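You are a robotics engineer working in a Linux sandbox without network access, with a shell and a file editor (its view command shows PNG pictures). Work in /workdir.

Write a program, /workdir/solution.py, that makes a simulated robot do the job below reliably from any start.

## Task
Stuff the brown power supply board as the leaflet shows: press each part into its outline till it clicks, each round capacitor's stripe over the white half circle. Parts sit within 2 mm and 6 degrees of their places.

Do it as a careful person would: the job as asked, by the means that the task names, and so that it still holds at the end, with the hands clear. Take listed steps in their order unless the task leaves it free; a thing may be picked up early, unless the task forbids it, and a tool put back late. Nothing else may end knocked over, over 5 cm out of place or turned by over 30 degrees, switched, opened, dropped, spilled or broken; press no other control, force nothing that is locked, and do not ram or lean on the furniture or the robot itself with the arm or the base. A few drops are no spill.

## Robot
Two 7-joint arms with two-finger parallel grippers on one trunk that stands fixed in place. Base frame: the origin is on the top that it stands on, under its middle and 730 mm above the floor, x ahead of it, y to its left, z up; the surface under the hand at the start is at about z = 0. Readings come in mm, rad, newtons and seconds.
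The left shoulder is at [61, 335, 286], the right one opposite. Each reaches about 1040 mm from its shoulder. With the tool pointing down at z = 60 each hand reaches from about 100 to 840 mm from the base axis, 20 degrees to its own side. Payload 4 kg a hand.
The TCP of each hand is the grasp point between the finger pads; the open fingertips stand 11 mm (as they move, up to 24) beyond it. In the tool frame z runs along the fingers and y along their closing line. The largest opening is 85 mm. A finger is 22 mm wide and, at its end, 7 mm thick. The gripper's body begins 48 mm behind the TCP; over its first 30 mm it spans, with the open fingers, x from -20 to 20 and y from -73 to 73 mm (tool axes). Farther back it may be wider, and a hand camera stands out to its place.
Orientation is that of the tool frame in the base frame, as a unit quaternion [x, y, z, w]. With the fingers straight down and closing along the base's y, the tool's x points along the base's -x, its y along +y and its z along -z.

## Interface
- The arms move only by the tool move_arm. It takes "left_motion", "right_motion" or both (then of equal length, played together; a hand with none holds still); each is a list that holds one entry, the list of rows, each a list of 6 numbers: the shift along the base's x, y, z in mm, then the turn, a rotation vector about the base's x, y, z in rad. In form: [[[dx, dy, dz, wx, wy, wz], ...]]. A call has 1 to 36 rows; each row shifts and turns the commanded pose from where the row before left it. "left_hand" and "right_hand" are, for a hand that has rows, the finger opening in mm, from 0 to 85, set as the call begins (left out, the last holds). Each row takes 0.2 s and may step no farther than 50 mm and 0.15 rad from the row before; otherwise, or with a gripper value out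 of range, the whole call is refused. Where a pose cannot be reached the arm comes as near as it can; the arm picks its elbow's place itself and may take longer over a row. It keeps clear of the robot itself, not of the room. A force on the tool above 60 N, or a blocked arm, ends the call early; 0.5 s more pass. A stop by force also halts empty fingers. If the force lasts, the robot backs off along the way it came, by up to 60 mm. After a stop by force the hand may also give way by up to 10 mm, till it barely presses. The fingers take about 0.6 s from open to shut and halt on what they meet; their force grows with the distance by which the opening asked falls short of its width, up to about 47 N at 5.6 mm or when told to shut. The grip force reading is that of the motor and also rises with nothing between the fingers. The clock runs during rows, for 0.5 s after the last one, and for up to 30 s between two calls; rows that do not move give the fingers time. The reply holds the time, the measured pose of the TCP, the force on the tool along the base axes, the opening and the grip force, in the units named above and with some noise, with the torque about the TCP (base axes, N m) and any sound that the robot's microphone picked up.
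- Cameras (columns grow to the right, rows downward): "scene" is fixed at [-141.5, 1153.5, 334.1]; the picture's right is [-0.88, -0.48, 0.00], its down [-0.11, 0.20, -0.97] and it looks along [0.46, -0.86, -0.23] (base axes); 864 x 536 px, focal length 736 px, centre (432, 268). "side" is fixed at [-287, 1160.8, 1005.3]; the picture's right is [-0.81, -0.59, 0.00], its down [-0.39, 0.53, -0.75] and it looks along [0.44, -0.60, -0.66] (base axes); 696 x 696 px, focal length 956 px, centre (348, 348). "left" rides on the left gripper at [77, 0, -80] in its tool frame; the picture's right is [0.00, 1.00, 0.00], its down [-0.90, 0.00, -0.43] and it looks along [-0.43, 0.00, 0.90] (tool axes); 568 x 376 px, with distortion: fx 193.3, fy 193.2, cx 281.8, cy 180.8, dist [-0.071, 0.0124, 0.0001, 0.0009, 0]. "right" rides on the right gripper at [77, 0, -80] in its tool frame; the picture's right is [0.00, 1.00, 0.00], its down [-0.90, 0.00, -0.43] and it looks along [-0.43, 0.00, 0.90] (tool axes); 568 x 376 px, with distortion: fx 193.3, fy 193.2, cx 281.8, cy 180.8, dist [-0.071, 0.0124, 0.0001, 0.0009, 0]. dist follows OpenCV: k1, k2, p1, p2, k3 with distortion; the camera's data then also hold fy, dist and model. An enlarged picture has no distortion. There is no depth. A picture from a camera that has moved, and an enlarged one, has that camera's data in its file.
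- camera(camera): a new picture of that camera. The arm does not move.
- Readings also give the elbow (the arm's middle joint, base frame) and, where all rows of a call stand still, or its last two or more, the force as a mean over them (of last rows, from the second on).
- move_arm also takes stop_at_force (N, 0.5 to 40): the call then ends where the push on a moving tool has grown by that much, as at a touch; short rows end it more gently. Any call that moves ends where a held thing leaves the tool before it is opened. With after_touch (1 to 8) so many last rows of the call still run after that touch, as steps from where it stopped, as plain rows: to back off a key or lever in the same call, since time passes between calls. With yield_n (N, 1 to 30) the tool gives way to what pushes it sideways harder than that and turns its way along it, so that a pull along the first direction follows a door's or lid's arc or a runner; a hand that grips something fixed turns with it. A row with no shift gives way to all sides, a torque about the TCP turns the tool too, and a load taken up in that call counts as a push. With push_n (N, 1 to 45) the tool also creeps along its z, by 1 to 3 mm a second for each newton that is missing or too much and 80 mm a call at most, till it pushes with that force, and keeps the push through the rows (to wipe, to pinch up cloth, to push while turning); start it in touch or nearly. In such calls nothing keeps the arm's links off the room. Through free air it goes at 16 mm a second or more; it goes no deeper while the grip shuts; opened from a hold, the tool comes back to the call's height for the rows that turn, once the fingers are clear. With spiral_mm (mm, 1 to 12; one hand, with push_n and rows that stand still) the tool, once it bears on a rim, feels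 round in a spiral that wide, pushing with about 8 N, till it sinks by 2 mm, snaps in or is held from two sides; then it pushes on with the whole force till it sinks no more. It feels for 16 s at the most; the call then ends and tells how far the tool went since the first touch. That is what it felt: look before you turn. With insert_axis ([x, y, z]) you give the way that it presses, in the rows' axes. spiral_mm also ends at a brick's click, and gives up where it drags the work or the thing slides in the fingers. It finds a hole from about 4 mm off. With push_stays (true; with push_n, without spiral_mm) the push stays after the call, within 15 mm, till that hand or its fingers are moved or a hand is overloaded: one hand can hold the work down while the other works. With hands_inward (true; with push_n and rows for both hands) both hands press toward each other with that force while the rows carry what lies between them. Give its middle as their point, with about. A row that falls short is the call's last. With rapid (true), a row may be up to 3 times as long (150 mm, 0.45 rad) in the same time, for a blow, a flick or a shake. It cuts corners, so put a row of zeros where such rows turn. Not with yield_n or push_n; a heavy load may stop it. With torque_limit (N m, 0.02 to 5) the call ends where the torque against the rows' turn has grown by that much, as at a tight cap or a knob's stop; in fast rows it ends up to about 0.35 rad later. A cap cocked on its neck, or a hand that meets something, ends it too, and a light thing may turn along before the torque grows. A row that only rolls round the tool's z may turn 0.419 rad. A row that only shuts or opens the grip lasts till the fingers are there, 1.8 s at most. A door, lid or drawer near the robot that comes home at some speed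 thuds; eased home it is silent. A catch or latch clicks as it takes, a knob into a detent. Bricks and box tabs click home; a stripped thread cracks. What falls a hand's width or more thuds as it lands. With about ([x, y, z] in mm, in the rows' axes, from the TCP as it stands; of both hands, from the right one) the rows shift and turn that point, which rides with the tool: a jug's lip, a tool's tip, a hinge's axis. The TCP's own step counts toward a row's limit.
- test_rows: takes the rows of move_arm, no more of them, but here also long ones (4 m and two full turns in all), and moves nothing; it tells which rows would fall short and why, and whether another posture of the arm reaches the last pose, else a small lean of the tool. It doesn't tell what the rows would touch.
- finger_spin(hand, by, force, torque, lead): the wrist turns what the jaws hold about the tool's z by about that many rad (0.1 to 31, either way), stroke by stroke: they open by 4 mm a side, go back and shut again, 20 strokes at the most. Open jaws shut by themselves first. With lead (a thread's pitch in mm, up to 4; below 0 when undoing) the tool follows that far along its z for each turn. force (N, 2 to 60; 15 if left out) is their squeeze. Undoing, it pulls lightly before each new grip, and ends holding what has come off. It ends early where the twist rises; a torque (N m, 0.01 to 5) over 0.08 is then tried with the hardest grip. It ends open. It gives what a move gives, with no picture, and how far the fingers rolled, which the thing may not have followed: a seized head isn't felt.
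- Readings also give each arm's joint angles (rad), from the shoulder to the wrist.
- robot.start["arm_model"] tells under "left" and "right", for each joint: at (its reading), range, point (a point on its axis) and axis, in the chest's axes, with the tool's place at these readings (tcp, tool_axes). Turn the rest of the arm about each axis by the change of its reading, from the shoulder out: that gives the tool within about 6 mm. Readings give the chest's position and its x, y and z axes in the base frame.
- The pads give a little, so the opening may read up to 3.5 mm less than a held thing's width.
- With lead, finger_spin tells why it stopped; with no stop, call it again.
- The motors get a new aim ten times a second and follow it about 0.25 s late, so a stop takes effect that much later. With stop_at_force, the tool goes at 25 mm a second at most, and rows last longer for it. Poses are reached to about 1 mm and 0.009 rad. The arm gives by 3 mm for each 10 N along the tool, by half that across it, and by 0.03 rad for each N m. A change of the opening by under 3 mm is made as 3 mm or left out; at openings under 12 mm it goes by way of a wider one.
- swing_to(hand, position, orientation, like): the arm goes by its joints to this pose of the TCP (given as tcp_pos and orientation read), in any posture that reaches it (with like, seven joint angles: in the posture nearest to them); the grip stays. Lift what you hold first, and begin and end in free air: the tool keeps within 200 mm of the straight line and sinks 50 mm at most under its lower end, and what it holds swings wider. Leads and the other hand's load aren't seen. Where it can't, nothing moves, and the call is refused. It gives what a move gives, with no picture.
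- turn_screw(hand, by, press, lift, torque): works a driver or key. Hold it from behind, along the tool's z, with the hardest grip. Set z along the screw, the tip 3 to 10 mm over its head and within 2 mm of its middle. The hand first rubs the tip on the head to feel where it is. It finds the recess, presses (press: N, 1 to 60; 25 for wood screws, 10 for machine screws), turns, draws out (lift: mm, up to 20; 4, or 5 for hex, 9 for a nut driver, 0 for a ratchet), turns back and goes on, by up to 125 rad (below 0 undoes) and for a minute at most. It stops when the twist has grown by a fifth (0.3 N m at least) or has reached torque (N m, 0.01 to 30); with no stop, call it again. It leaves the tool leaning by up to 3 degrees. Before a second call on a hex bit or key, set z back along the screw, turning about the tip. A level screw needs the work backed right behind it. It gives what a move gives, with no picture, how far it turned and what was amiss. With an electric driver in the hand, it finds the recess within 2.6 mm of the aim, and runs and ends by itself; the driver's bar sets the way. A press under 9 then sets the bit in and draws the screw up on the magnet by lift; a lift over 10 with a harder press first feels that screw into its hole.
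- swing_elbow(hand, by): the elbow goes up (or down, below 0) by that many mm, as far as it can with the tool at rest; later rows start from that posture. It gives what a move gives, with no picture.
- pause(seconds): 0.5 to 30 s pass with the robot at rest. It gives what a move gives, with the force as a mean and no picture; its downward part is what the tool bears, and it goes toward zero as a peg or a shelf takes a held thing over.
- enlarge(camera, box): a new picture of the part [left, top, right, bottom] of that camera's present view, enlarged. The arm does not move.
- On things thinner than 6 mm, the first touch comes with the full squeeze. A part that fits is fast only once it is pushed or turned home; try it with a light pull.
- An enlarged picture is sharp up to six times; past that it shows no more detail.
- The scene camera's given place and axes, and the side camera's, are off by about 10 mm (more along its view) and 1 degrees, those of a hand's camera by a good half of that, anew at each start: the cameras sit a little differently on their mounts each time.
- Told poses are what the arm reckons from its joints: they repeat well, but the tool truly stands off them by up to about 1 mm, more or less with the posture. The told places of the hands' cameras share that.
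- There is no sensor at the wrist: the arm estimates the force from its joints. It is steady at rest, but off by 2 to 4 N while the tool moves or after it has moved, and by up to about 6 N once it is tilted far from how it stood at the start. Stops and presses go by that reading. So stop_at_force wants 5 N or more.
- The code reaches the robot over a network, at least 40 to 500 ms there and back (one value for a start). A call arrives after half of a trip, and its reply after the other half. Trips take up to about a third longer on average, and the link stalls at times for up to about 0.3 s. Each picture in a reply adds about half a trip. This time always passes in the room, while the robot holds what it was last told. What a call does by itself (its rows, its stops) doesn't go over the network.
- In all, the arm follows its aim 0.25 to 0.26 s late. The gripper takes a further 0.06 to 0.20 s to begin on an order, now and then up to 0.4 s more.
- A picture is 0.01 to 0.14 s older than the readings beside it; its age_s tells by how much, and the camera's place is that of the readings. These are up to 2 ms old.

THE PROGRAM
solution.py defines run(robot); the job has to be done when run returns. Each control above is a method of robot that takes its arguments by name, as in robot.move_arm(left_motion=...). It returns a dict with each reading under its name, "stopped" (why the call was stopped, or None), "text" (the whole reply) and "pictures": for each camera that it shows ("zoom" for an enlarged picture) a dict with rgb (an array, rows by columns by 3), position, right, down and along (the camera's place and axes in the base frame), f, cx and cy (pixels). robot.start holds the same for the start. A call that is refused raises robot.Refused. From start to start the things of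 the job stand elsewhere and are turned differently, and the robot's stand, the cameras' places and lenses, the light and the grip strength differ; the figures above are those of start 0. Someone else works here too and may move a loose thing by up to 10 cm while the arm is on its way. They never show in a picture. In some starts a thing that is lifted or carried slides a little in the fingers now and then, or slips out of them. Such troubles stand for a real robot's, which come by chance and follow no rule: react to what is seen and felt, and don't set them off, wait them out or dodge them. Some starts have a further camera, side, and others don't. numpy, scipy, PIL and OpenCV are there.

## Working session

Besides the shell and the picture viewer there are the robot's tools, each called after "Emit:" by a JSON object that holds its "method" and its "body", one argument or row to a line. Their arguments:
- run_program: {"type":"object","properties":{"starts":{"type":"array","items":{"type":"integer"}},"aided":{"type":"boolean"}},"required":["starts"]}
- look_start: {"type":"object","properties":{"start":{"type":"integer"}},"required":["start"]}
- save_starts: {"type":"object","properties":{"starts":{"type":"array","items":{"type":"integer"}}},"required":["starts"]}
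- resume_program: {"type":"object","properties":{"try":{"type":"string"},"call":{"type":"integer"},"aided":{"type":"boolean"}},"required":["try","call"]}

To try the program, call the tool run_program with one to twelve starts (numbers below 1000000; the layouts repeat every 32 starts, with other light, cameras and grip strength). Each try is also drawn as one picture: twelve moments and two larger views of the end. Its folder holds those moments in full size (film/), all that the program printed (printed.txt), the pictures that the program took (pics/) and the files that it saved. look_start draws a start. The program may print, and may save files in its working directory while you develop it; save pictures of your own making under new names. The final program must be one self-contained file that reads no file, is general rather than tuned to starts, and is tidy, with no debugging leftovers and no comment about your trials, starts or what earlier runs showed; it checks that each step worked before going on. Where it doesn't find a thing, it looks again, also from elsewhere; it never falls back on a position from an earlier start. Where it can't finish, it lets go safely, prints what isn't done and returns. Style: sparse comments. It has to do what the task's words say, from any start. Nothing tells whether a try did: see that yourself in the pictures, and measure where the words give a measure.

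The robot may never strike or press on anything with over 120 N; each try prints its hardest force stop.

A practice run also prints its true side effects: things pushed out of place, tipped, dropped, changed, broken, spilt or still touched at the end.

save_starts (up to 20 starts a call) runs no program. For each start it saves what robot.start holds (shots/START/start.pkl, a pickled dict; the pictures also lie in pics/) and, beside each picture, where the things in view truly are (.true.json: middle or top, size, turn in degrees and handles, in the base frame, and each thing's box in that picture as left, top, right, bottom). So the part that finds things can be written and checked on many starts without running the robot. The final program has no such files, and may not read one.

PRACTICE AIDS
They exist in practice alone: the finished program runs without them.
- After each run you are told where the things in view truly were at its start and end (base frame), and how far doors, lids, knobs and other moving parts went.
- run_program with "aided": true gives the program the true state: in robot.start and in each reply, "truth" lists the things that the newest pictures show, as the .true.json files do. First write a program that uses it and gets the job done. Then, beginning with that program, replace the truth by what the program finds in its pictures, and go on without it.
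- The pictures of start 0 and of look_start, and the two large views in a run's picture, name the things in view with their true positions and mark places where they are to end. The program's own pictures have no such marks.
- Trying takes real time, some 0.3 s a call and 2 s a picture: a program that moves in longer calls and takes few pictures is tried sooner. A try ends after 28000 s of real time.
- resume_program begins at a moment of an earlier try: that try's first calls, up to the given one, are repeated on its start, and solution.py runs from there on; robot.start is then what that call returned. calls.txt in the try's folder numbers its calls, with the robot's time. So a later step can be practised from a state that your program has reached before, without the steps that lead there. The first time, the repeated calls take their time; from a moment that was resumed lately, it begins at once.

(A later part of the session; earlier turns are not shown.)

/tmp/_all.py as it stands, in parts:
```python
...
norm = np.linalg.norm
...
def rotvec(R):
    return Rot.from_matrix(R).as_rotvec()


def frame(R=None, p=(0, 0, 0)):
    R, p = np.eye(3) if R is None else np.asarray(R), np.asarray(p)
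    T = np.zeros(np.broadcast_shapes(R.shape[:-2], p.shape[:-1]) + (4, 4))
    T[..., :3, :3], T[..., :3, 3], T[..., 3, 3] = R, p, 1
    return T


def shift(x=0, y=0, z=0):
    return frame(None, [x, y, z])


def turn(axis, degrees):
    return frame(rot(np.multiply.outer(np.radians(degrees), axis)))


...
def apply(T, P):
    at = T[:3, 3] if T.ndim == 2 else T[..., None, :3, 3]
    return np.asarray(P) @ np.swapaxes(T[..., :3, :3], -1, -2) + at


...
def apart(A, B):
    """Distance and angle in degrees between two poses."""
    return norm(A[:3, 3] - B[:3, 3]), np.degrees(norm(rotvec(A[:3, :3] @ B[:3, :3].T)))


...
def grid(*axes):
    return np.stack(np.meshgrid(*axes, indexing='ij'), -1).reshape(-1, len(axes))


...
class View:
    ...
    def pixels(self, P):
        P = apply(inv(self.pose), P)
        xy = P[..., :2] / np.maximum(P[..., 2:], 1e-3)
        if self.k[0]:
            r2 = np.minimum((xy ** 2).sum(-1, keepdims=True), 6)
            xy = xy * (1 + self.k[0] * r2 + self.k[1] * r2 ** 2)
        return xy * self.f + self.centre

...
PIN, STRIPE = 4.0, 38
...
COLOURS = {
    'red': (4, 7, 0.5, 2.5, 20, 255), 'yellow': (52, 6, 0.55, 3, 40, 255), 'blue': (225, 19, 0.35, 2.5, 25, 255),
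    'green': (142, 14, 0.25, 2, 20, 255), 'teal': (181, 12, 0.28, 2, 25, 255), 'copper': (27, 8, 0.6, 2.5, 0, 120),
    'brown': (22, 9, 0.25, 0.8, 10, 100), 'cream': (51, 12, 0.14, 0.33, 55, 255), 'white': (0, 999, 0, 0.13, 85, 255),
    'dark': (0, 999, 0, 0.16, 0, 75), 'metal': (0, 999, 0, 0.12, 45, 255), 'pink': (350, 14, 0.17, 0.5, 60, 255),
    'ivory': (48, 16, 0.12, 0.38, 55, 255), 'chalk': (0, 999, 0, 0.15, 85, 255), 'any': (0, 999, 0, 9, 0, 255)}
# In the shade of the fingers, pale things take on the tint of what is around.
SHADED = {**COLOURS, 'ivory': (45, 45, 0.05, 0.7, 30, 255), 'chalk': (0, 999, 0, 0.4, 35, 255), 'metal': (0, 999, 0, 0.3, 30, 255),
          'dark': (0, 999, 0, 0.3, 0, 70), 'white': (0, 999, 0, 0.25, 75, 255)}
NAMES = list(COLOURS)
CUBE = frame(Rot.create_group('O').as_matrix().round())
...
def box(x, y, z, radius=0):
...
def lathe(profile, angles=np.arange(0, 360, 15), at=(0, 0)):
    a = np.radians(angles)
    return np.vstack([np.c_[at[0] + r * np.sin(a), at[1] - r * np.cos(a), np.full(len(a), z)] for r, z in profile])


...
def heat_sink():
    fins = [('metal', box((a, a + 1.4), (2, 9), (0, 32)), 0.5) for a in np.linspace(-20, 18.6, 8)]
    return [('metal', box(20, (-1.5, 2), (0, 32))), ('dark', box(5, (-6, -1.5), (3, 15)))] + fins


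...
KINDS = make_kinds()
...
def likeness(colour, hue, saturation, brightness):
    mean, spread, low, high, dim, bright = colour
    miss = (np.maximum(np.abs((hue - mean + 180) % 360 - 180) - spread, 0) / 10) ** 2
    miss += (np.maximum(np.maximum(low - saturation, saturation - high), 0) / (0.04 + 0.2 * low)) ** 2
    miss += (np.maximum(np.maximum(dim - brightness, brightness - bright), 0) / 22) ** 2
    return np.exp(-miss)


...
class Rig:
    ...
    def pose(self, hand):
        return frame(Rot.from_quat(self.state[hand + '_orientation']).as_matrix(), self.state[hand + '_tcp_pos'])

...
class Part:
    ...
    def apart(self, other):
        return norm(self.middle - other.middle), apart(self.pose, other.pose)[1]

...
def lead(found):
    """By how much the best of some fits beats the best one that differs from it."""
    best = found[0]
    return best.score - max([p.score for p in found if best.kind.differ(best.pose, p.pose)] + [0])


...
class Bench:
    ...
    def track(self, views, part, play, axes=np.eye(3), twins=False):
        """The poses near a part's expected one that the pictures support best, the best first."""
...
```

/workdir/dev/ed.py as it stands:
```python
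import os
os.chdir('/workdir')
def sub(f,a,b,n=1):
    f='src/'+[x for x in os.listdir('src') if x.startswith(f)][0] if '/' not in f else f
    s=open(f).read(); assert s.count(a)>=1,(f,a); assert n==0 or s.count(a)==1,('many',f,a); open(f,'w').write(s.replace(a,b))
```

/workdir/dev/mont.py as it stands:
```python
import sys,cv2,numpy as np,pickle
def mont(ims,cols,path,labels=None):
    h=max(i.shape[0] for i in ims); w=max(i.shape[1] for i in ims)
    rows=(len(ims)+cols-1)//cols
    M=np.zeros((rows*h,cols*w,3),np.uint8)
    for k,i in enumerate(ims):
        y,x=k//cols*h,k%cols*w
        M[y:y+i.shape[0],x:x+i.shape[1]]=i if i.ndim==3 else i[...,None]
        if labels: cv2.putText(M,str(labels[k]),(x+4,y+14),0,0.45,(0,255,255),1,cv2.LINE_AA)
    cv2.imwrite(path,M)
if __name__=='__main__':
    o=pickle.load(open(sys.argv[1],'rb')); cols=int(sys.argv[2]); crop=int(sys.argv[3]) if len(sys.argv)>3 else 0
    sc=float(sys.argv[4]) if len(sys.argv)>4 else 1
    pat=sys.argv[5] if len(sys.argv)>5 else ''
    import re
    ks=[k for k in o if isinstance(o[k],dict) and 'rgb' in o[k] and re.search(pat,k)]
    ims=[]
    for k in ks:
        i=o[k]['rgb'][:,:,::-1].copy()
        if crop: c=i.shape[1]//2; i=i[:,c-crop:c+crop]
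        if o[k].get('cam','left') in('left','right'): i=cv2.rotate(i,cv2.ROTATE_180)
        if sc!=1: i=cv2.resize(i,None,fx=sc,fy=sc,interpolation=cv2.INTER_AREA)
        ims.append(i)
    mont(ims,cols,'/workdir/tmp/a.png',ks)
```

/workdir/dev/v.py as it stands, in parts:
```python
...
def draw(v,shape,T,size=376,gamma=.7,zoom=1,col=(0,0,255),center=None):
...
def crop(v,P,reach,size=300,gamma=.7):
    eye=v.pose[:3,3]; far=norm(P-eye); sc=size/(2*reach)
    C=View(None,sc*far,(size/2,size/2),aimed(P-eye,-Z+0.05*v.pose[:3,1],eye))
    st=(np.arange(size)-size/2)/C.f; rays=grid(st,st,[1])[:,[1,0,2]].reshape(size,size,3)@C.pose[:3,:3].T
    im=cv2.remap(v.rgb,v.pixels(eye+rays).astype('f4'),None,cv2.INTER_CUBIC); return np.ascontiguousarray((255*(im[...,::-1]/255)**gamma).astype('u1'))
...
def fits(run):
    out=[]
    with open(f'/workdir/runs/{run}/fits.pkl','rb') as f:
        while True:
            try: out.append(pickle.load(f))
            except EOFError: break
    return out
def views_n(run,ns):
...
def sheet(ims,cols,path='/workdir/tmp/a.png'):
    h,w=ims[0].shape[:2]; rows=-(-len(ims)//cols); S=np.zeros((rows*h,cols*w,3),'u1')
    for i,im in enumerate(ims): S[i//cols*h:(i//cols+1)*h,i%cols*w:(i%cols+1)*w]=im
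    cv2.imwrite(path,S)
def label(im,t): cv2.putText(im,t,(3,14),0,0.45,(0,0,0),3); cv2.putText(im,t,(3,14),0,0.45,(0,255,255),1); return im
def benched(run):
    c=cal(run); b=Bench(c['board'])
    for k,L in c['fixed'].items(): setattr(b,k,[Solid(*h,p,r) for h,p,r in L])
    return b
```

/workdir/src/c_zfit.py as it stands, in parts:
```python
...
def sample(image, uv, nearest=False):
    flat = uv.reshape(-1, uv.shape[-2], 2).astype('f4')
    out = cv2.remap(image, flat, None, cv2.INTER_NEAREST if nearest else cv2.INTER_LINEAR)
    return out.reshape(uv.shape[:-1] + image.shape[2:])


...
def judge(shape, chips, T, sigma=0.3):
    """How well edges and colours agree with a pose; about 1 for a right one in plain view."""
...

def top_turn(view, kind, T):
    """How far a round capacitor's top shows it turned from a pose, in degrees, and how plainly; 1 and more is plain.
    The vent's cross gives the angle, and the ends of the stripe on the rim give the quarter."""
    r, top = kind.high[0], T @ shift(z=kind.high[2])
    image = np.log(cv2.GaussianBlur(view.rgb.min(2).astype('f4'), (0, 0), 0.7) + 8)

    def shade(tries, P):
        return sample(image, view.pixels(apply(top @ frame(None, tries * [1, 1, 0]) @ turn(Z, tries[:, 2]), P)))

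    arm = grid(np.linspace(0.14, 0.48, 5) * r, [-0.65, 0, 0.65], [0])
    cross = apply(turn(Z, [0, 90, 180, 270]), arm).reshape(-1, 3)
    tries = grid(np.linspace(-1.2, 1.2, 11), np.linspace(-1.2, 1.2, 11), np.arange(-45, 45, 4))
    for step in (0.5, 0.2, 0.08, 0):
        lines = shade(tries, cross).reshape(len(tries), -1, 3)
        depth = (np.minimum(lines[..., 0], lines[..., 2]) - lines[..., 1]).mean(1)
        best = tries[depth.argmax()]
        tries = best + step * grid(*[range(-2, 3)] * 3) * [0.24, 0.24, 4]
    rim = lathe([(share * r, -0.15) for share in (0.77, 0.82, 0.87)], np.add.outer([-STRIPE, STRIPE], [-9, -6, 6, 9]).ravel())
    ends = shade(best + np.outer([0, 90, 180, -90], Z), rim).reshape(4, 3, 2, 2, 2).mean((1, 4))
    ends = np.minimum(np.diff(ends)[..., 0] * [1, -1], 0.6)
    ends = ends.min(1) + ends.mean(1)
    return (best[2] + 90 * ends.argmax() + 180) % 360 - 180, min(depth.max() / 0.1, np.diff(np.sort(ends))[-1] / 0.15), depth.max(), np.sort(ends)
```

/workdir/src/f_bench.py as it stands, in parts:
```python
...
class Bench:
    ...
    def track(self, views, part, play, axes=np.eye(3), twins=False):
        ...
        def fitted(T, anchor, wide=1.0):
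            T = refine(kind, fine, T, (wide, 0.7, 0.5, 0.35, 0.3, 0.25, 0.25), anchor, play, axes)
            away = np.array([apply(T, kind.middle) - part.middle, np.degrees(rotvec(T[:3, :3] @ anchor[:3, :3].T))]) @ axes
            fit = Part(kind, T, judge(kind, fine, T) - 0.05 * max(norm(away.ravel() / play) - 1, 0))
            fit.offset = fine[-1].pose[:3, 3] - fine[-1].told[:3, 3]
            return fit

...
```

View /workdir/tmp/a.png

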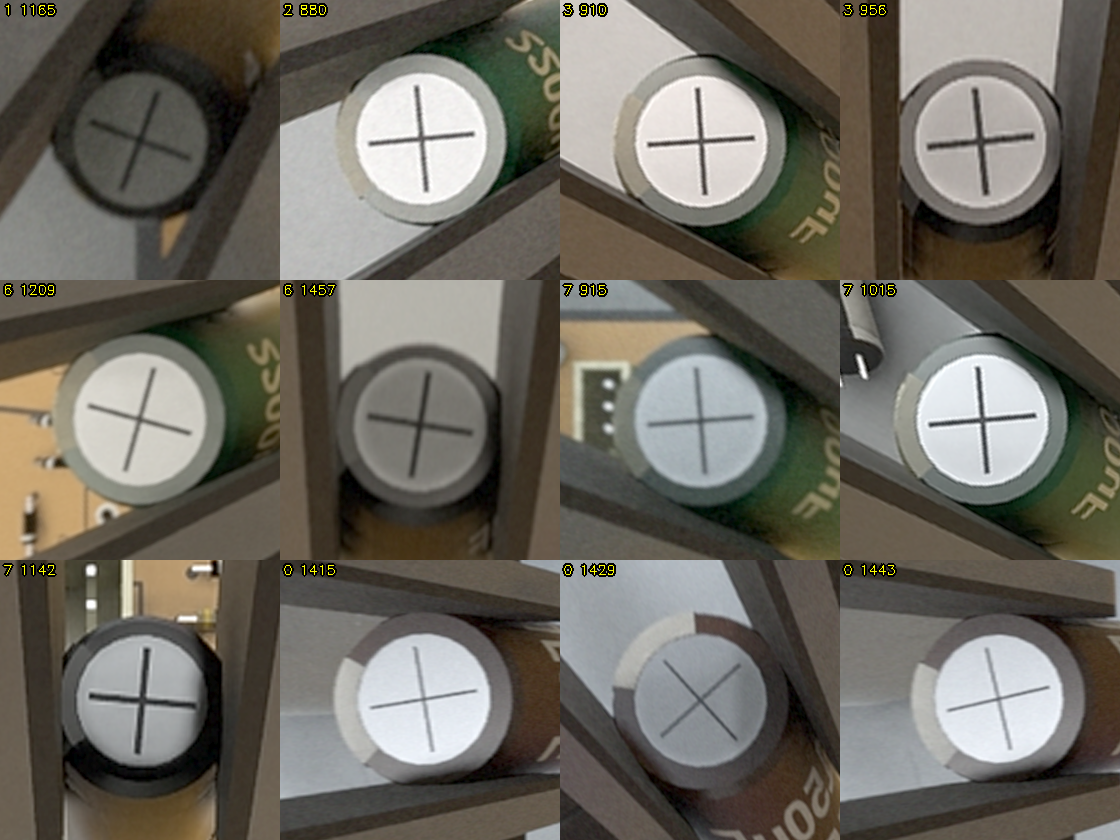

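```bash
cd /workdir && python3 - <<'E'
exec(open('/workdir/dev/ed.py').read())
s=open('src/c_zfit.py').read()
s=s[:s.index('def top_turn')]+'''def read_top(chips, kind, T):
    """Turns a round capacitor's pose onto the cross of its vent, if a picture shows that.
    Also tells how plainly the stripe's ends show on the rim, up to about 1."""
    r, top = kind.high[0], T @ shift(z=kind.high[2])
    chip = min(chips, key=lambda c: c.pose[:3, 2] @ T[:3, 2])
    if chip.pose[:3, 2] @ T[:3, 2] > -0.35:
        return T, 0
    image = np.log(cv2.GaussianBlur(chip.rgb[..., 0], (0, 0), 0.7) + 8)

    def shade(tries, P):
        return sample(image, chip.pixels(apply(top @ frame(None, tries * [1, 1, 0]) @ turn(Z, tries[:, 2]), P)))

    cross = apply(turn(Z, [0, 90, 180, 270]), grid(np.linspace(0.14, 0.48, 4) * r, [-0.65, 0, 0.65], [0])).reshape(-1, 3)
    tries = grid(np.linspace(-1, 1, 9), np.linspace(-1, 1, 9), np.arange(-45, 45, 4))
    for step in (0.5, 0.2, 0.08, 0):
        lines = shade(tries, cross).reshape(len(tries), 4, -1, 3)
        arms = (np.minimum(lines[..., 0], lines[..., 2]) - lines[..., 1]).mean(2)
        best, depth = tries[arms.sum(1).argmax()], np.sort(arms[arms.sum(1).argmax()])[1]
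        tries = best + step * grid(*[range(-2, 3)] * 3) * [0.25, 0.25, 4]
    if depth < 0.1:
        return T, 0
    rim = lathe([(share * r, -0.15) for share in (0.77, 0.82, 0.87)], grid([-STRIPE, STRIPE], [-9, -6, 6, 9]).sum(1))
    ends = np.minimum(np.diff(shade(best[None], rim).reshape(3, 2, 2, 2).mean((0, 3)))[:, 0] * [1, -1], 0.5)
    return T @ turn(Z, best[2]), max(ends.min() + ends.mean(), 0)
'''
open('src/c_zfit.py','w').write(s)
sub('f_bench','''            away = np.array([apply(T, kind.middle) - part.middle, np.degrees(rotvec(T[:3, :3] @ anchor[:3, :3].T))]) @ axes
            fit = Part(kind, T, judge(kind, fine, T) - 0.05 * max(norm(away.ravel() / play) - 1, 0))
''','''            away = np.array([apply(T, kind.middle) - part.middle, np.degrees(rotvec(T[:3, :3] @ anchor[:3, :3].T))]) @ axes
            T, stripe = read_top(fine, kind, T) if kind.round else (T, 0)
            fit = Part(kind, T, judge(kind, fine, T) + 0.15 * stripe - 0.05 * max(norm(away.ravel() / play) - 1, 0))
''')
E
cat > tmp/y.py <<'E'
import sys
src=open('/workdir/dev/cross.py').read().split("if __name__")[0]; exec(src)
for s in [0,1,2,3,6,7]:
    run='022_start%d'%s; b=benched(run)
    F=[f for f in fits(run) if f[0] in('giver','examine','taker') and f[2] in('green','black','brown')]
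    V=views_n(run,[n for f in F for n,_ in f[5]]); out=[]
    for f in F:
        k=KINDS[f[2]]; vs=[V[n] for n,_ in f[5]]
        for v,(n,sl) in zip(vs,f[5]): v.slack=sl
        found=b.track(vs,Part(k,f[6]),(2.5,2.5,2.5,4,4,4),twins=True); best=found[0]
        out.append('%s%s%d/%d %.2f>%.2f l%.2f d%.0f'%(f[0][0],f[2][:2],f[1],len(vs),f[4],best.score,lead(found),apart(best.pose,f[3])[1]))
    print(s); print('\n'.join(' | '.join(out[i:i+5]) for i in range(0,len(out),5)))
E
export OMP_NUM_THREADS=1 OPENBLAS_NUM_THREADS=1; time python3 tmp/y.py
```

```text
0
egr789/2 0.82>0.98 l0.48 d3 | tgr795/3 0.84>1.02 l0.40 d4 | ggr804/2 0.56>0.71 l0.22 d5 | egr808/3 0.66>0.81 l0.46 d5 | egr836/2 0.75>0.94 l0.22 d5
tgr842/3 0.76>0.98 l0.28 d6 | ggr851/2 0.48>0.68 l0.24 d5 | egr856/3 0.64>0.83 l0.38 d3 | egr870/2 0.71>0.88 l0.28 d4 | egr882/2 0.64>0.80 l0.27 d4
egr911/2 0.50>0.55 l0.24 d2 | egr916/3 0.52>0.59 l0.29 d2 | egr921/4 0.57>0.61 l0.33 d5 | egr926/5 0.62>0.63 l0.31 d5 | tgr932/6 0.69>0.87 l0.47 d6
ggr941/2 0.55>0.76 l0.27 d6 | egr947/3 0.59>0.80 l0.35 d4 | egr953/4 0.62>0.78 l0.36 d4 | ebl981/2 1.06>1.12 l0.28 d25 | tbl987/3 1.03>1.17 l0.30 d26
gbl996/2 0.86>0.84 l0.13 d4 | ebl1001/3 0.91>0.87 l0.16 d2 | ebl1031/2 0.82>0.78 l0.22 d2 | tbl1037/3 0.92>1.09 l0.42 d6 | gbl1046/2 0.96>1.16 l0.34 d4
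ebr1398/2 0.67>0.80 l0.17 d5 | tbr1404/3 0.65>0.92 l0.40 d5 | gbr1413/2 0.88>1.09 l0.48 d5 | ebr1427/2 0.89>1.12 l0.40 d47 | ebr1441/2 0.78>1.00 l0.36 d13
ebr1487/2 0.85>1.09 l0.44 d2 | ebr1492/3 0.85>1.10 l0.43 d0
1
egr888/2 0.29>0.32 l0.12 d1 | egr893/3 0.20>0.18 l0.15 d2 | egr898/4 0.31>0.27 l0.16 d4 | egr903/5 0.34>0.31 l0.15 d5 | tgr909/6 0.45>0.60 l0.31 d5
ggr918/2 0.45>0.66 l0.40 d4 | egr922/3 0.49>0.66 l0.37 d4 | egr929/4 0.52>0.67 l0.36 d3 | egr935/5 0.56>0.67 l0.36 d4 | egr947/2 0.42>0.62 l0.21 d4
egr952/3 0.35>0.56 l0.22 d1 | egr957/4 0.42>0.58 l0.27 d0 | egr961/5 0.45>0.60 l0.26 d0 | egr989/2 0.70>0.70 l0.34 d4 | tgr995/3 0.78>0.97 l0.42 d5
ggr1004/2 0.34>0.63 l0.26 d5 | egr1009/3 0.47>0.72 l0.36 d5 | egr1014/4 0.47>0.70 l0.41 d5 | egr1020/5 0.54>0.78 l0.45 d3 | egr1044/2 0.58>0.63 l0.32 d4
egr1048/3 0.68>0.73 l0.33 d4 | tgr1054/4 0.62>0.85 l0.43 d4 | ggr1063/2 0.42>0.69 l0.35 d5 | egr1068/3 0.55>0.78 l0.43 d4 | egr1072/4 0.64>0.85 l0.46 d4
ebl1103/2 0.78>0.85 l0.26 d4 | tbl1109/3 0.96>1.14 l0.38 d5 | gbl1118/2 0.95>1.08 l0.27 d5 | ebl1146/2 1.10>1.14 l0.21 d19 | tbl1152/3 1.10>1.21 l0.22 d20
gbl1161/2 1.00>1.06 l0.04 d20 | ebl1175/2 0.94>1.04 l0.15 d9 | ebr1428/2 0.47>0.41 l0.16 d4 | ebr1432/3 0.58>0.62 l0.21 d5 | ebr1436/4 0.69>0.80 l0.28 d5
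tbr1442/5 0.77>1.02 l0.45 d5 | gbr1451/2 0.89>1.12 l0.45 d7
2
egr760/2 0.79>0.93 l0.48 d5 | tgr766/3 0.75>0.95 l0.41 d5 | ggr775/2 0.36>0.61 l0.32 d5 | egr780/3 0.58>0.75 l0.47 d5 | egr785/4 0.60>0.80 l0.46 d4
egr790/5 0.66>0.83 l0.49 d4 | egr819/2 0.73>0.92 l0.25 d5 | tgr825/3 0.83>1.02 l0.28 d5 | ggr834/2 0.77>0.98 l0.28 d4 | egr861/2 0.69>0.85 l0.33 d5
tgr867/3 0.78>0.94 l0.33 d6 | ggr876/2 0.70>0.91 l0.31 d6 | ebl904/2 0.91>1.00 l0.30 d4 | tbl910/3 0.99>1.20 l0.41 d5 | gbl919/2 0.91>1.02 l0.22 d5
ebl975/2 0.88>0.88 l0.14 d1 | tbl980/3 0.92>1.06 l0.28 d5 | gbl989/2 0.86>0.91 l0.15 d5 | ebr1192/2 0.91>0.87 l0.00 d63 | ebr1197/3 0.72>0.60 l0.01 d28
ebr1201/4 0.82>0.86 l0.17 d4 | ebr1205/5 0.78>0.96 l0.30 d4 | tbr1210/6 0.83>1.07 l0.36 d4 | gbr1219/2 0.76>1.02 l0.29 d5 | ebr1223/3 0.74>1.00 l0.28 d6
3
egr768/2 0.80>0.86 l0.19 d1 | tgr774/3 0.78>1.03 l0.42 d0 | ggr783/2 0.57>0.82 l0.33 d0 | egr788/3 0.73>0.91 l0.44 d3 | egr818/2 0.81>0.98 l0.51 d4
tgr824/3 0.84>1.02 l0.44 d5 | ggr833/2 0.60>0.80 l0.31 d5 | egr838/3 0.62>0.82 l0.33 d5 | egr862/2 0.34>0.38 l0.18 d5 | egr867/3 0.45>0.60 l0.29 d3
egr872/4 0.45>0.66 l0.29 d4 | egr876/5 0.45>0.64 l0.23 d3 | tgr882/6 0.54>0.76 l0.28 d4 | ggr891/2 0.60>0.78 l0.41 d4 | egr896/3 0.49>0.70 l0.45 d3
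egr902/4 0.52>0.68 l0.44 d3 | egr906/5 0.56>0.73 l0.45 d4 | ebl937/2 0.83>0.82 l0.06 d30 | tbl943/3 0.85>1.05 l0.27 d24 | gbl952/2 0.92>1.09 l0.22 d6
ebl982/2 0.92>0.91 l0.30 d4 | tbl988/3 0.97>1.13 l0.48 d5 | gbl997/2 1.03>1.17 l0.53 d5 | ebr1208/2 0.74>0.67 l0.23 d5 | tbr1214/3 0.81>0.94 l0.46 d5
gbr1223/2 0.78>1.01 l0.46 d5
6
egr1163/2 0.47>0.47 l0.21 d5 | egr1167/3 0.54>0.47 l0.28 d6 | egr1173/4 0.55>0.56 l0.31 d6 | egr1179/5 0.61>0.63 l0.32 d6 | tgr1185/6 0.64>0.82 l0.47 d6
ggr1194/2 0.44>0.72 l0.34 d5 | egr1199/3 0.51>0.81 l0.44 d4 | egr1204/4 0.61>0.83 l0.49 d4 | egr1246/2 0.51>0.52 l0.23 d5 | egr1250/3 0.55>0.54 l0.29 d5
egr1255/4 0.61>0.65 l0.31 d6 | tgr1261/5 0.64>0.85 l0.44 d6 | ggr1270/2 0.45>0.71 l0.29 d6 | egr1275/3 0.56>0.79 l0.40 d5 | egr1280/4 0.59>0.81 l0.42 d3
egr1286/5 0.63>0.87 l0.47 d4 | egr1300/2 0.51>0.73 l0.31 d1 | egr1305/3 0.53>0.75 l0.34 d0 | egr1311/4 0.50>0.71 l0.34 d0 | egr1316/5 0.53>0.73 l0.37 d0
egr1378/2 0.70>0.88 l0.36 d3 | tgr1384/3 0.68>0.90 l0.38 d5 | ggr1393/2 0.37>0.59 l0.30 d4 | egr1399/3 0.43>0.62 l0.44 d3 | egr1404/4 0.43>0.62 l0.47 d3
egr1409/5 0.56>0.71 l0.44 d4 | ebl1440/2 1.07>1.23 l0.54 d7 | tbl1446/3 1.07>1.25 l0.48 d7 | gbl1455/2 0.89>1.04 l0.14 d7 | ebl1484/2 1.03>1.09 l0.21 d24
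tbl1490/3 1.00>1.17 l0.28 d26 | gbl1499/2 0.87>0.84 l0.03 d154 | ebl1504/3 0.84>0.84 l0.15 d3 | ebr1777/2 0.97>0.94 l0.02 d30 | ebr1781/3 0.84>1.15 l0.35 d5
ebr1786/4 0.90>1.13 l0.36 d3 | tbr1792/5 0.92>1.15 l0.34 d3 | gbr1801/2 1.06>1.24 l0.33 d4
7
egr877/2 0.51>0.45 l0.25 d5 | egr883/3 0.51>0.48 l0.27 d5 | egr889/4 0.54>0.51 l0.27 d6 | egr893/5 0.53>0.52 l0.25 d6 | tgr899/6 0.58>0.72 l0.49 d6
ggr908/2 0.52>0.74 l0.33 d5 | egr913/3 0.72>0.82 l0.40 d5 | egr939/2 0.71>0.64 l0.11 d1 | tgr945/3 0.79>0.92 l0.32 d5 | ggr954/2 0.56>0.75 l0.27 d5
egr959/3 0.57>0.76 l0.35 d4 | egr963/4 0.61>0.81 l0.41 d1 | egr993/2 0.56>0.57 l0.24 d1 | egr997/3 0.61>0.67 l0.21 d30 | tgr1003/4 0.69>0.91 l0.38 d6
ggr1012/2 0.68>0.85 l0.42 d5 | ebl1054/2 0.86>0.78 l0.24 d5 | tbl1060/3 0.82>0.97 l0.38 d7 | gbl1069/2 0.93>1.09 l0.46 d8 | ebl1123/2 0.89>0.83 l0.23 d4
tbl1129/3 0.98>1.10 l0.36 d5 | gbl1138/2 0.88>1.07 l0.31 d5 | ebr1436/2 0.81>1.02 l0.50 d5 | tbr1442/3 0.78>0.97 l0.53 d4 | gbr1451/2 0.69>0.76 l0.21 d4
real	2m47.482s
user	2m39.610s
sys	0m8.187s
```

```bash
cd /workdir && grep -n "'sink'" runs/022_start7/log.txt | head -3; awk '/^== \(.sink., 23/{p=1} p' runs/022_start7/log.txt | grep -v "^ push" | cut -c1-190 | head -70
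```

```text
24:inspect clue 17 any 1.87 259.3 757.5 11.0 ['sink', 'short', 'black', 'long'] [259.3  757.47  11.  ] sink score 0.95 lead 0.05 4 [256.95 753.14   7.5 ] [-0.    1.   -0.01] 538
25:inspect clue 18 any 1.33 416.3 -81.0 11.0 ['sink', 'short', 'black', 'long'] [416.3  -80.96  11.  ] sink score 0.99 lead 0.12 3 [432.04 -77.29   7.51] [-0.    1.   -0.01] 569
26:inspect clue 19 any 1.32 85.5 3.1 11.0 ['sink', 'short', 'black', 'long'] [85.53  3.12 11.  ] short score 0.99 lead 0.30 3 [85.97 -3.06  5.36] [-0.05 -1.    0.  ] 593
== ('sink', 23, 58) 2937 sink [256.95 753.14   7.5 ] left give cost 2.1 w 40.0 gap 4.5 [-1.  0.  0.] down [ 0.01 -0.   -1.  ]
hover score 0.95 [0.03 0.05 0.03] 0.5 #1467
approach left [ 0.27 -0.37  0.38] 0.35 [-1.   0.8 -0.6] False
grip left 40.0 40.0 37.8 [-0.9  0.9 -0.3]
measure left 1 score 0.88 lead 0.23 [ 0.64 -0.4   0.96] 0.5 #1481
measure left 2 score 0.91 lead 0.17 [ 0.34 -0.4   0.69] 0.2 #1487
approach right [ 0.2  -0.07 -0.56] 0.13 [ 2.1 -3.9  2.2] False
grip right 10.5 15.3 37.9 [ 1.3 -4.   2.2]
TROUBLE 3006 the taking hand did not get hold
approach left [ 0.08  0.43 -4.25] 0.3 [-0.4 -0.2  1.4] True
inspect revisit ['sink'] [380.  160.    7.5] sink score 1.02 lead 0.14 3 [380.12 159.62   7.51] [-0.  1. -0.] 3047
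== ('sink', 23, 58) 3047 sink [432.04 -77.29   7.51] right give cost 1.3 w 40.0 gap 4.5 [1. 0. 0.] down [ 0.01  0.   -1.  ]
hover score 1.21 [ 0.33  0.09 -0.07] 0.4 #1517
approach right [ 0.23 -0.04 -0.24] 0.09 [1.1 0.2 0.9] False
grip right 40.0 40.0 37.5 [1.1 0.3 1.3]
measure right 1 score 0.91 lead 0.14 [0.34 0.09 0.15] 0.5 #1529
measure right 2 score 0.84 lead 0.13 [ 0.21 -0.03  0.45] 0.4 #1535
approach left [-0.59 -0.04  0.54] 0.47 [ 0.5  1.5 -3. ] False
grip left 40.0 40.0 37.9 [ 0.5  1.7 -2.4]
measure left 1 score 0.91 lead 0.14 [-0.15 -0.3  -0.34] 0.5 #1544
TROUBLE 3105 the left arm was stopped: stopped (left hand): the held thing left the tool; the commanded pose is now the measured one
== ('sink', 23, 58) 3105 sink [380.12 159.62   7.51] right give cost 1.3 w 40.0 gap 4.5 [1. 0. 0.] down [ 0.  0. -1.]
hover score 0.92 [ 0.88 -3.21  0.02] 6.0 #1550
inspect revisit ['sink'] [380.12 159.62   7.51] sink score 1.02 lead 0.06 4 [380.72 156.59   7.51] [-0.    1.   -0.01] 3144
TROUBLE 3144 the right hand does not get near: None
== ('sink', 23, 58) 3146 sink [380.72 156.59   7.51] right give cost 1.3 w 40.0 gap 4.5 [-1.  0.  0.] down [ 0.01  0.   -1.  ]
hover score 1.07 [0.11 0.   0.02] 0.7 #1574
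inspect revisit ['sink'] [380.72 156.59   7.51] sink score 1.01 lead 0.05 4 [380.59 156.61   7.51] [-0.    1.   -0.01] 3189
TROUBLE 3189 the right hand does not get near: None
== ('sink', 23, 58) 3191 sink [380.59 156.61   7.51] left give cost 2.0 w 40.0 gap 4.5 [1. 0. 0.] down [ 0.01  0.   -1.  ]
hover score 1.06 [-0.38 -0.25  0.09] 0.2 #1596
inspect revisit ['sink'] [380.59 156.61   7.51] sink score 0.97 lead 0.11 3 [380.22 156.09   7.52] [-0.  1. -0.] 3220
TROUBLE 3220 the left hand does not get near: None
== ('sink', 23, 58) 3222 sink [380.22 156.09   7.52] left give cost 2.1 w 40.0 gap 4.5 [-1.  0.  0.] down [ 0.  0. -1.]
hover score 0.99 [0.96 0.31 0.07] 0.5 #1615
inspect revisit ['sink'] [380.22 156.09   7.52] sink score 0.99 lead 0.13 3 [380.91 156.55   7.5 ] [-0.    1.   -0.01] 3256
TROUBLE 3256 the left hand does not get near: None
== ('sink', 23, 58) 3258 sink [380.91 156.55   7.5 ] right move cost 4.0 w 40.0 gap 4.5 [1. 0. 0.] down [ 0.01  0.   -1.  ]
hover score 1.20 [ 0.09  0.01 -0.05] 0.4 #1636
inspect revisit ['sink'] [380.91 156.55   7.5 ] sink score 1.02 lead 0.06 4 [380.72 156.61   7.51] [-0.    1.   -0.01] 3296
TROUBLE 3296 the right hand does not get near: None
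== ('sink', 23, 58) 3298 sink [380.72 156.61   7.51] left move cost 4.0 w 40.0 gap 4.5 [1. 0. 0.] down [ 0.01  0.   -1.  ]
hover score 1.07 [-0.37 -0.47  0.09] 0.1 #1658
inspect revisit ['sink'] [380.72 156.61   7.51] sink score 0.97 lead 0.11 3 [380.32 156.06   7.52] [-0.  1. -0.] 3327
TROUBLE 3327 the left hand does not get near: None
== ('sink', 23, 58) 3329 sink [380.32 156.06   7.52] right move cost 4.0 w 40.0 gap 4.5 [-1.  0.  0.] down [ 0.  0. -1.]
hover score 1.07 [ 0.26  0.48 -0.02] 0.5 #1679
inspect revisit ['sink'] [380.32 156.06   7.52] sink score 1.02 lead 0.06 4 [380.58 156.58   7.51] [-0.    1.   -0.01] 3372
TROUBLE 3372 the right hand does not get near: None
== ('sink', 23, 58) 3374 sink [380.58 156.58   7.51] left move cost 4.0 w 40.0 gap 4.5 [-1.  0.  0.] down [ 0.01  0.   -1.  ]
hover score 0.90 [ 0.84 -0.14  0.09] 0.6 #1701
inspect revisit ['sink'] [380.58 156.58   7.51] sink score 1.00 lead 0.12 3 [381.1  156.45   7.5 ] [-0.    1.   -0.01] 3408
TROUBLE 3408 the left hand does not get near: None
== ('sink', 23, 58) 3410 sink [381.1  156.45   7.5 ] right give cost 1.6 w 40.0 gap 4.5 [1. 0. 0.] down [ 0.26  0.02 -0.97]
hover score 1.21 [-0.2   0.1   0.01] 0.1 #1722
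inspect revisit ['sink'] [381.1  156.45   7.5 ] sink score 1.00 lead 0.06 3 [380.79 156.65   7.51] [-0.    1.   -0.01] 3444
TROUBLE 3444 the right hand does not get near: None
== ('sink', 23, 58) 3446 sink [380.79 156.65   7.51] right give cost 1.6 w 40.0 gap 4.5 [-1. -0.  0.] down [ 0.26  0.03 -0.97]
hover score 1.06 [ 0.17 -0.05  0.06] 0.3 #1743
inspect revisit ['sink'] [380.79 156.65   7.51] sink score 1.00 lead 0.06 3 [380.74 156.63   7.51] [-0.    1.   -0.01] 3486
TROUBLE 3486 the right hand does not get near: None
== ('sink', 23, 58) 3488 sink [380.74 156.63   7.51] right give cost 1.6 w 40.0 gap 4.5 [1. 0. 0.] down [-0.26 -0.02 -0.97]
hover score 1.17 [ 0.36 -0.29 -0.07] 0.3 #1764
approach right [ -8.12  -4.28 -31.24] 1.06 [0.4 0.1 0.1] True
inspect revisit ['sink'] [380.74 156.63   7.51] sink score 1.02 lead 0.06 4 [380.79 156.59   7.5 ] [-0.    1.   -0.01] 3530
TROUBLE 3530 the fingers met something
== ('sink', 23, 58) 3532 sink [380.79 156.59   7.5 ] right give cost 1.6 w 40.0 gap 4.5 [-1.  0.  0.] down [-0.26 -0.02 -0.97]
hover score 1.21 [-0.28 -0.07 -0.  ] 0.3 #1790
approach right [ -7.56  -1.94 -30.79] 0.46 [1.3 1.2 2.4] True
inspect revisit ['sink'] [380.79 156.59   7.5 ] sink score 1.02 lead 0.06 4 [380.63 156.6    7.51] [-0.    1.   -0.01] 3580
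```

```bash
cd /workdir && awk '$1>=1544 && $1<=1556' runs/022_start7/trace.txt | cut -c1-420; echo; awk '$1>=1594 && $1<=1600' runs/022_start7/trace.txt | cut -c1-420;  echo; awk '$1>=1764 && $1<=1769' runs/022_start7/trace.txt | cut -c1-420; sed -n '1551,1553p' runs/022_start7/calls.txt | cut -c1-600
```

```text
1545 3105.0 swing_to left 1 [0 0 0 0 0 0] {} [370.3, 138.7, 209.9] [0.1, 0.0, -1.4] 0.0 stopped (left hand): the held thing left the tool; the commanded pose is now the measured one ['heard: thud']
1546 3106.2 move_arm right 1 [0. 0. 0. 0. 0. 0.] {'right_hand': 49.0} [342.1, -62.0, 236.7] [0.0, 0.4, -1.0] 48.9 None []
1547 3111.8 swing_to left 1 [0 0 0 0 0 0] {} [290.8, 542.6, 236.0] [2.0, 0.8, -2.0] 0.0 None []
1548 3115.7 swing_to right 1 [0 0 0 0 0 0] {} [388.3, 161.1, 95.9] [0.8, 0.1, -0.5] 48.9 None []
1549 3116.9 pause left 1 [0 0 0 0 0 0] {'seconds': 0.5} [290.7, 542.6, 236.0] [1.9, 0.7, -1.9] 0.0 None []
1551 3118.8 move_arm right 4 [  0.88  -4.04 -39.79   0.    -0.01  -0.1 ] {} [389.2, 159.0, 60.8] [-0.2, -0.6, 7.9] 49.1 None []
1552 3120.5 move_arm right 5 [-0.5  -0.23 50.    0.    0.    0.  ] {} [389.0, 156.1, 106.7] [1.2, 1.8, -1.6] 48.9 None []
1553 3121.8 move_arm right 3 [ 0.    0.   39.16  0.    0.    0.  ] {} [388.8, 156.5, 146.0] [0.9, 0.6, -1.4] 48.9 None []
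1554 3124.1 swing_to right 1 [0 0 0 0 0 0] {} [325.7, 142.3, 95.6] [2.0, 0.6, 0.1] 48.9 None []
1555 3125.3 pause left 1 [0 0 0 0 0 0] {'seconds': 0.5} [290.8, 542.6, 236.0] [1.9, 0.7, -1.9] 0.0 None []

1594 3195.8 swing_to left 1 [0 0 0 0 0 0] {} [392.3, 157.5, 96.8] [1.0, -0.8, -2.2] 49.1 None []
1595 3197.0 pause left 1 [0 0 0 0 0 0] {'seconds': 0.5} [392.3, 157.6, 96.6] [1.0, -0.8, -2.2] 49.1 None []
1597 3198.9 move_arm left 4 [ -0.64  -0.29 -39.69  -0.    -0.     0.  ] {} [391.3, 156.7, 60.8] [0.2, 2.1, 7.9] 50.0 None []
1598 3200.7 move_arm left 5 [-0.51 -0.07 50.    0.    0.    0.  ] {} [390.4, 157.5, 107.3] [0.0, 2.0, -0.7] 49.1 None []
1599 3202.0 move_arm left 3 [ 0.    0.   38.56  0.    0.    0.  ] {} [390.6, 157.2, 146.2] [1.4, 1.2, -0.2] 49.1 None []
1600 3206.8 swing_to left 1 [0 0 0 0 0 0] {} [341.7, 121.0, 110.9] [-0.3, 1.4, -1.8] 49.1 None []

1765 3501.8 move_arm right 4 [-10.14  -1.13 -38.92  -0.    -0.    -0.  ] {} [403.4, 158.3, 59.6] [3.4, 0.1, 4.7] 49.1 None []
1766 3503.2 move_arm right 9 [ -8.72  -0.88 -31.74  -0.01  -0.    -0.  ] {'stop_at_force': 7} [402.8, 161.7, 59.1] [0.4, 0.1, 0.1] 48.9 stopped in row 3 (right hand): the force on the tool changed by as much as was asked; the commanded pose now lies on the row's line, as far along as the tool got []
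1767 3504.3 move_arm right 2 [0.25 0.02 0.97 0.   0.   0.  ] {} [403.0, 161.5, 59.3] [0.7, 0.9, -1.6] 48.9 None []
1768 3506.0 move_arm right 5 [12.63  0.92 48.37  0.    0.    0.  ] {} [415.9, 161.9, 108.3] [1.7, 1.9, -3.5] 48.9 None []
1769 3507.3 move_arm right 3 [ 0.    0.   37.56  0.    0.    0.  ] {} [416.2, 161.7, 145.6] [2.2, 2.0, -2.3] 48.9 None []
1551 3118.8 s move_arm
1552 3120.5 s move_arm
1553 3121.8 s move_arm
```

```bash
cd /workdir && cat > tmp/y.py <<'E'
exec(open('/workdir/dev/v.py').read())
ims=[]
run='022_start7'; V=views_n(run,[1550,1596]); ims+=[crop(V[n],np.array([383,180,10.]),60,330) for n in V]
for s in [7,0,2,3]:
    run='022_start%d'%s
    F=[f for f in fits(run) if f[2]=='sink' and f[0] in ('examine','giver','seated')][:5 if s!=7 else 2]
    V=views_n(run,[f[5][0][0] for f in F])
    for f in F:
        k=KINDS[f[2]]; v=V[f[5][0][0]]
        ims.append(label(draw(v,k,f[3],330,zoom=1.1),'%d %d %s %.2f'%(s,f[1],f[0],f[4])))
sheet(ims[:16],4)
E
export OMP_NUM_THREADS=1 OPENBLAS_NUM_THREADS=1; time python3 tmp/y.py
```

```text
real	0m1.885s
user	0m1.114s
sys	0m0.668s
```

View /workdir/tmp/a.png

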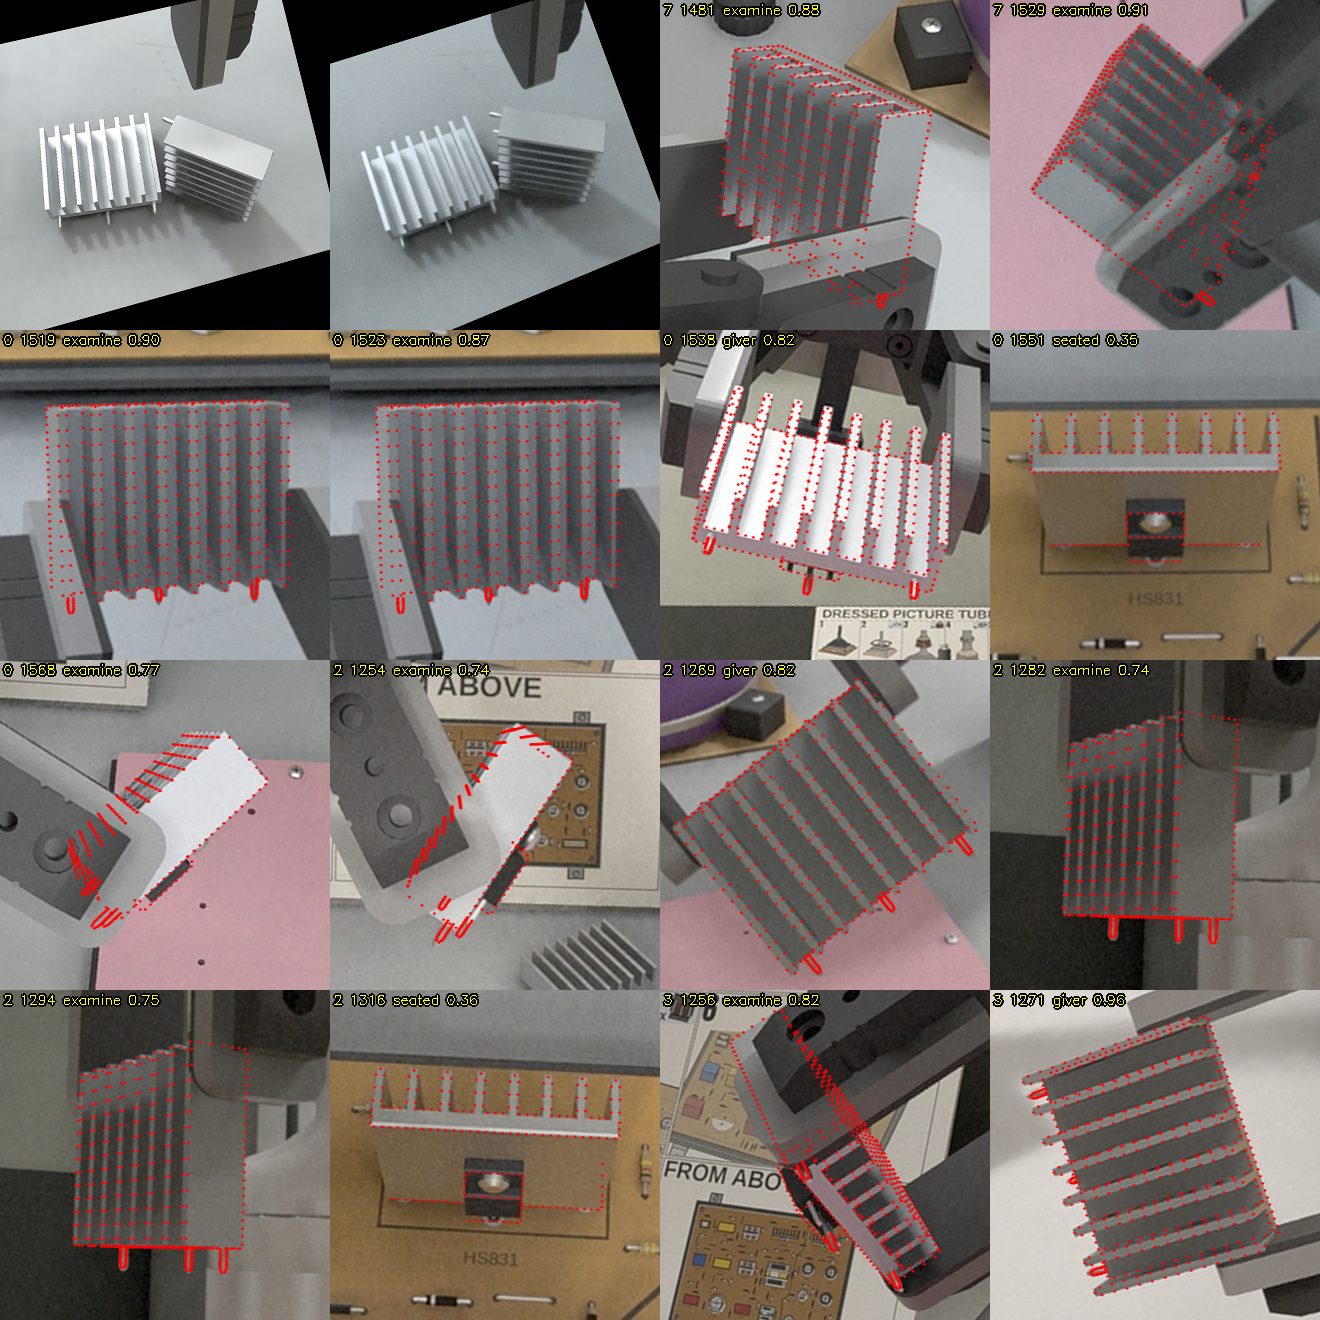

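```bash
cd /workdir && grep -h "^grip [a-z]* 10.[45] " runs/02[12]_start*/log.txt | head; cat > dev/ev.py <<'E'
exec(open('/workdir/dev/v.py').read())
import collections
PL={'hover':(1.3,1.3,.5,1.5,1.5,2.5),'seated':(1.5,1.5,.8,2,2,2)}
R=collections.defaultdict(list); keys=sys.argv[2].split(',') if len(sys.argv)>2 else list(KINDS)
for d in sorted(glob.glob('/workdir/runs/%s_start*'%sys.argv[1])):
    run=os.path.basename(d); b=benched(run); F=[f for f in fits(run) if f[2] in keys and (f[0] in PL or f[0] in('examine','giver') and len(f[5])==2)]
    seen=collections.Counter(); G=[]
    for f in F:
        seen[f[0],f[2]]+=1
        if seen[f[0],f[2]]<=1: G.append(f)
    V=views_n(run,[n for f in G for n,_ in f[5]])
    for f in G:
        k=KINDS[f[2]]; vs=[V[n] for n,_ in f[5]]
        for v,(n,sl) in zip(vs,f[5]): v.slack=sl
        found=b.track(vs,Part(k,f[6]),PL.get(f[0],(2.5,2.5,2.5,4,4,4)),twins=f[0] not in PL)
        R[f[2],f[0] if f[0] in PL else 'hand'].append((f[4],found[0].score,lead(found),found[0].apart(Part(k,f[3]))[0]))
for k in keys:
    print('%7s'%k,' | '.join('%s old %.2f/%.2f new %.2f/%.2f'%(t,a[:,0].min(),np.median(a[:,0]),a[:,1].min(),np.median(a[:,1]))+(' lead %.2f/%.2f'%(a[:,2].min(),np.median(a[:,2])))*(t=='hand')+' d%.1f'%a[:,3].max() for t in ('hover','hand','seated') for a in [np.array(R[k,t])]))
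E
python3 - <<'E'
exec(open('/workdir/dev/ed.py').read())
sub('c_parts',"""    'ivory': (48, 16, 0.12, 0.38, 55, 255), 'chalk': (0, 999, 0, 0.15, 85, 255), 'any': (0, 999, 0, 9, 0, 255)}
# In the shade of the fingers, pale things take on the tint of what is around.
SHADED = {**COLOURS, 'ivory': (45, 45, 0.05, 0.7, 30, 255), 'chalk': (0, 999, 0, 0.4, 35, 255), 'metal': (0, 999, 0, 0.3, 30, 255),
          'dark': (0, 999, 0, 0.3, 0, 70), 'white': (0, 999, 0, 0.25, 75, 255)}
""","""    'ivory': (48, 16, 0.12, 0.38, 55, 255), 'chalk': (0, 999, 0, 0.15, 85, 255), 'mirror': (15, 28, 0, 0.8, 45, 255),
    'any': (0, 999, 0, 9, 0, 255)}
# In the shade of the fingers, pale and glossy things take on the tint of what is around.
SHADED = {**COLOURS, 'ivory': (45, 45, 0.05, 0.7, 30, 255), 'chalk': (0, 999, 0, 0.4, 35, 255), 'metal': (0, 999, 0, 0.3, 30, 255),
          'dark': (15, 28, 0, 0.55, 0, 80), 'white': (0, 999, 0, 0.25, 75, 255), 'mirror': (15, 35, 0, 1.1, 25, 255),
          'green': (125, 45, 0.08, 2, 10, 255), 'cream': (45, 25, 0.1, 0.6, 50, 255), 'copper': (24, 12, 0.35, 2.5, 0, 170),
          'teal': (178, 22, 0.14, 2, 15, 255), 'brown': (18, 18, 0.15, 1.1, 10, 110)}
""")
sub('c_parts',"""    fins = [('metal', box((a, a + 1.4), (2, 9), (0, 32)), 0.5) for a in np.linspace(-20, 18.6, 8)]
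    return [('metal', box(20, (-1.5, 2), (0, 32))), ('dark', box(5, (-6, -1.5), (3, 15)))] + fins
""","""    fins = [('mirror', box((a, a + 1.4), (2, 9), (0, 32)), 0.5) for a in np.linspace(-20, 18.6, 8)]
    screw = ('any', box(3, (-6, -1.5), (15, 21)), 0.01)
    return [('mirror', box(20, (-1.5, 2), (0, 32))), ('dark', box(5, (-6, -1.5), (3, 15))), screw] + fins
""")
sub('c_zfit',"""    miss = (np.maximum(np.abs((hue - mean + 180) % 360 - 180) - spread, 0) / 10) ** 2
""","""    miss = (np.maximum(np.abs((hue - mean + 180) % 360 - 180) - spread, 0) / 10) ** 2
    if not low:
        miss = np.minimum(miss, (np.maximum(saturation - 0.2 - 0.1 * (dim == 0), 0) / 0.04) ** 2)
""")
E
export OMP_NUM_THREADS=1 OPENBLAS_NUM_THREADS=1; time python3 dev/ev.py 022
```

```text
grip right 10.5 15.3 37.9 [ 1.3 -4.   2.2]
  relay hover old 1.16/1.28 new 1.16/1.28 d0.0 | hand old 0.86/1.03 new 0.87/1.01 lead 0.01/0.06 d0.3 | seated old 1.14/1.24 new 1.14/1.24 d0.0
   long hover old 1.03/1.09 new 1.03/1.09 d0.0 | hand old 0.71/0.85 new 0.71/0.85 lead 0.14/0.21 d0.0 | seated old 0.85/0.97 new 0.85/0.97 d0.1
  short hover old 1.00/1.16 new 1.00/1.16 d0.0 | hand old 0.65/0.89 new 0.65/0.89 lead 0.16/0.32 d0.6 | seated old 1.03/1.18 new 1.03/1.18 d0.0
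    red hover old 0.88/1.02 new 0.88/1.02 d0.0 | hand old 0.66/0.83 new 0.66/0.83 lead 0.02/0.18 d0.2 | seated old 0.81/0.90 new 0.81/0.90 d0.0
 yellow hover old 1.01/1.12 new 1.01/1.12 d0.0 | hand old 0.68/0.89 new 0.68/0.89 lead 0.02/0.11 d0.2 | seated old 1.04/1.09 new 1.05/1.09 d0.0
  green hover old 0.83/1.07 new 1.04/1.11 d0.0 | hand old 0.29/0.51 new 0.61/1.09 lead 0.11/0.40 d0.5 | seated old 0.55/0.66 new 0.97/1.09 d0.1
  black hover old 0.79/0.93 new 0.88/0.96 d0.0 | hand old 0.78/0.91 new 0.81/1.05 lead 0.07/0.24 d0.3 | seated old 0.50/0.71 new 0.94/1.15 d0.0
  choke hover old 0.91/1.08 new 0.98/1.11 d0.0 | hand old 0.56/0.76 new 0.64/0.86 lead 0.34/0.52 d0.2 | seated old 0.39/0.59 new 0.69/0.86 d0.0
  large hover old 0.90/1.13 new 0.84/1.12 d0.1 | hand old 0.78/0.92 new 0.78/0.86 lead 0.08/0.20 d1.8 | seated old 0.77/0.84 new 0.75/0.82 d0.1
   teal hover old 0.99/1.05 new 1.01/1.07 d0.0 | hand old 0.51/0.78 new 0.60/0.80 lead 0.09/0.16 d0.5 | seated old 0.64/0.76 new 0.76/0.87 d0.1
  brown hover old 0.61/1.03 new 0.80/1.11 d0.3 | hand old 0.47/0.80 new 0.71/1.14 lead 0.02/0.25 d0.3 | seated old -0.37/0.83 new -0.12/1.53 d0.2
   sink hover old 0.94/1.06 new 0.92/1.06 d0.0 | hand old 0.66/0.83 new 0.66/0.83 lead 0.04/0.14 d0.0 | seated old 0.35/0.43 new 0.92/0.93 d0.1
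real	1m13.360s
user	1m9.500s
sys	0m4.047s
```

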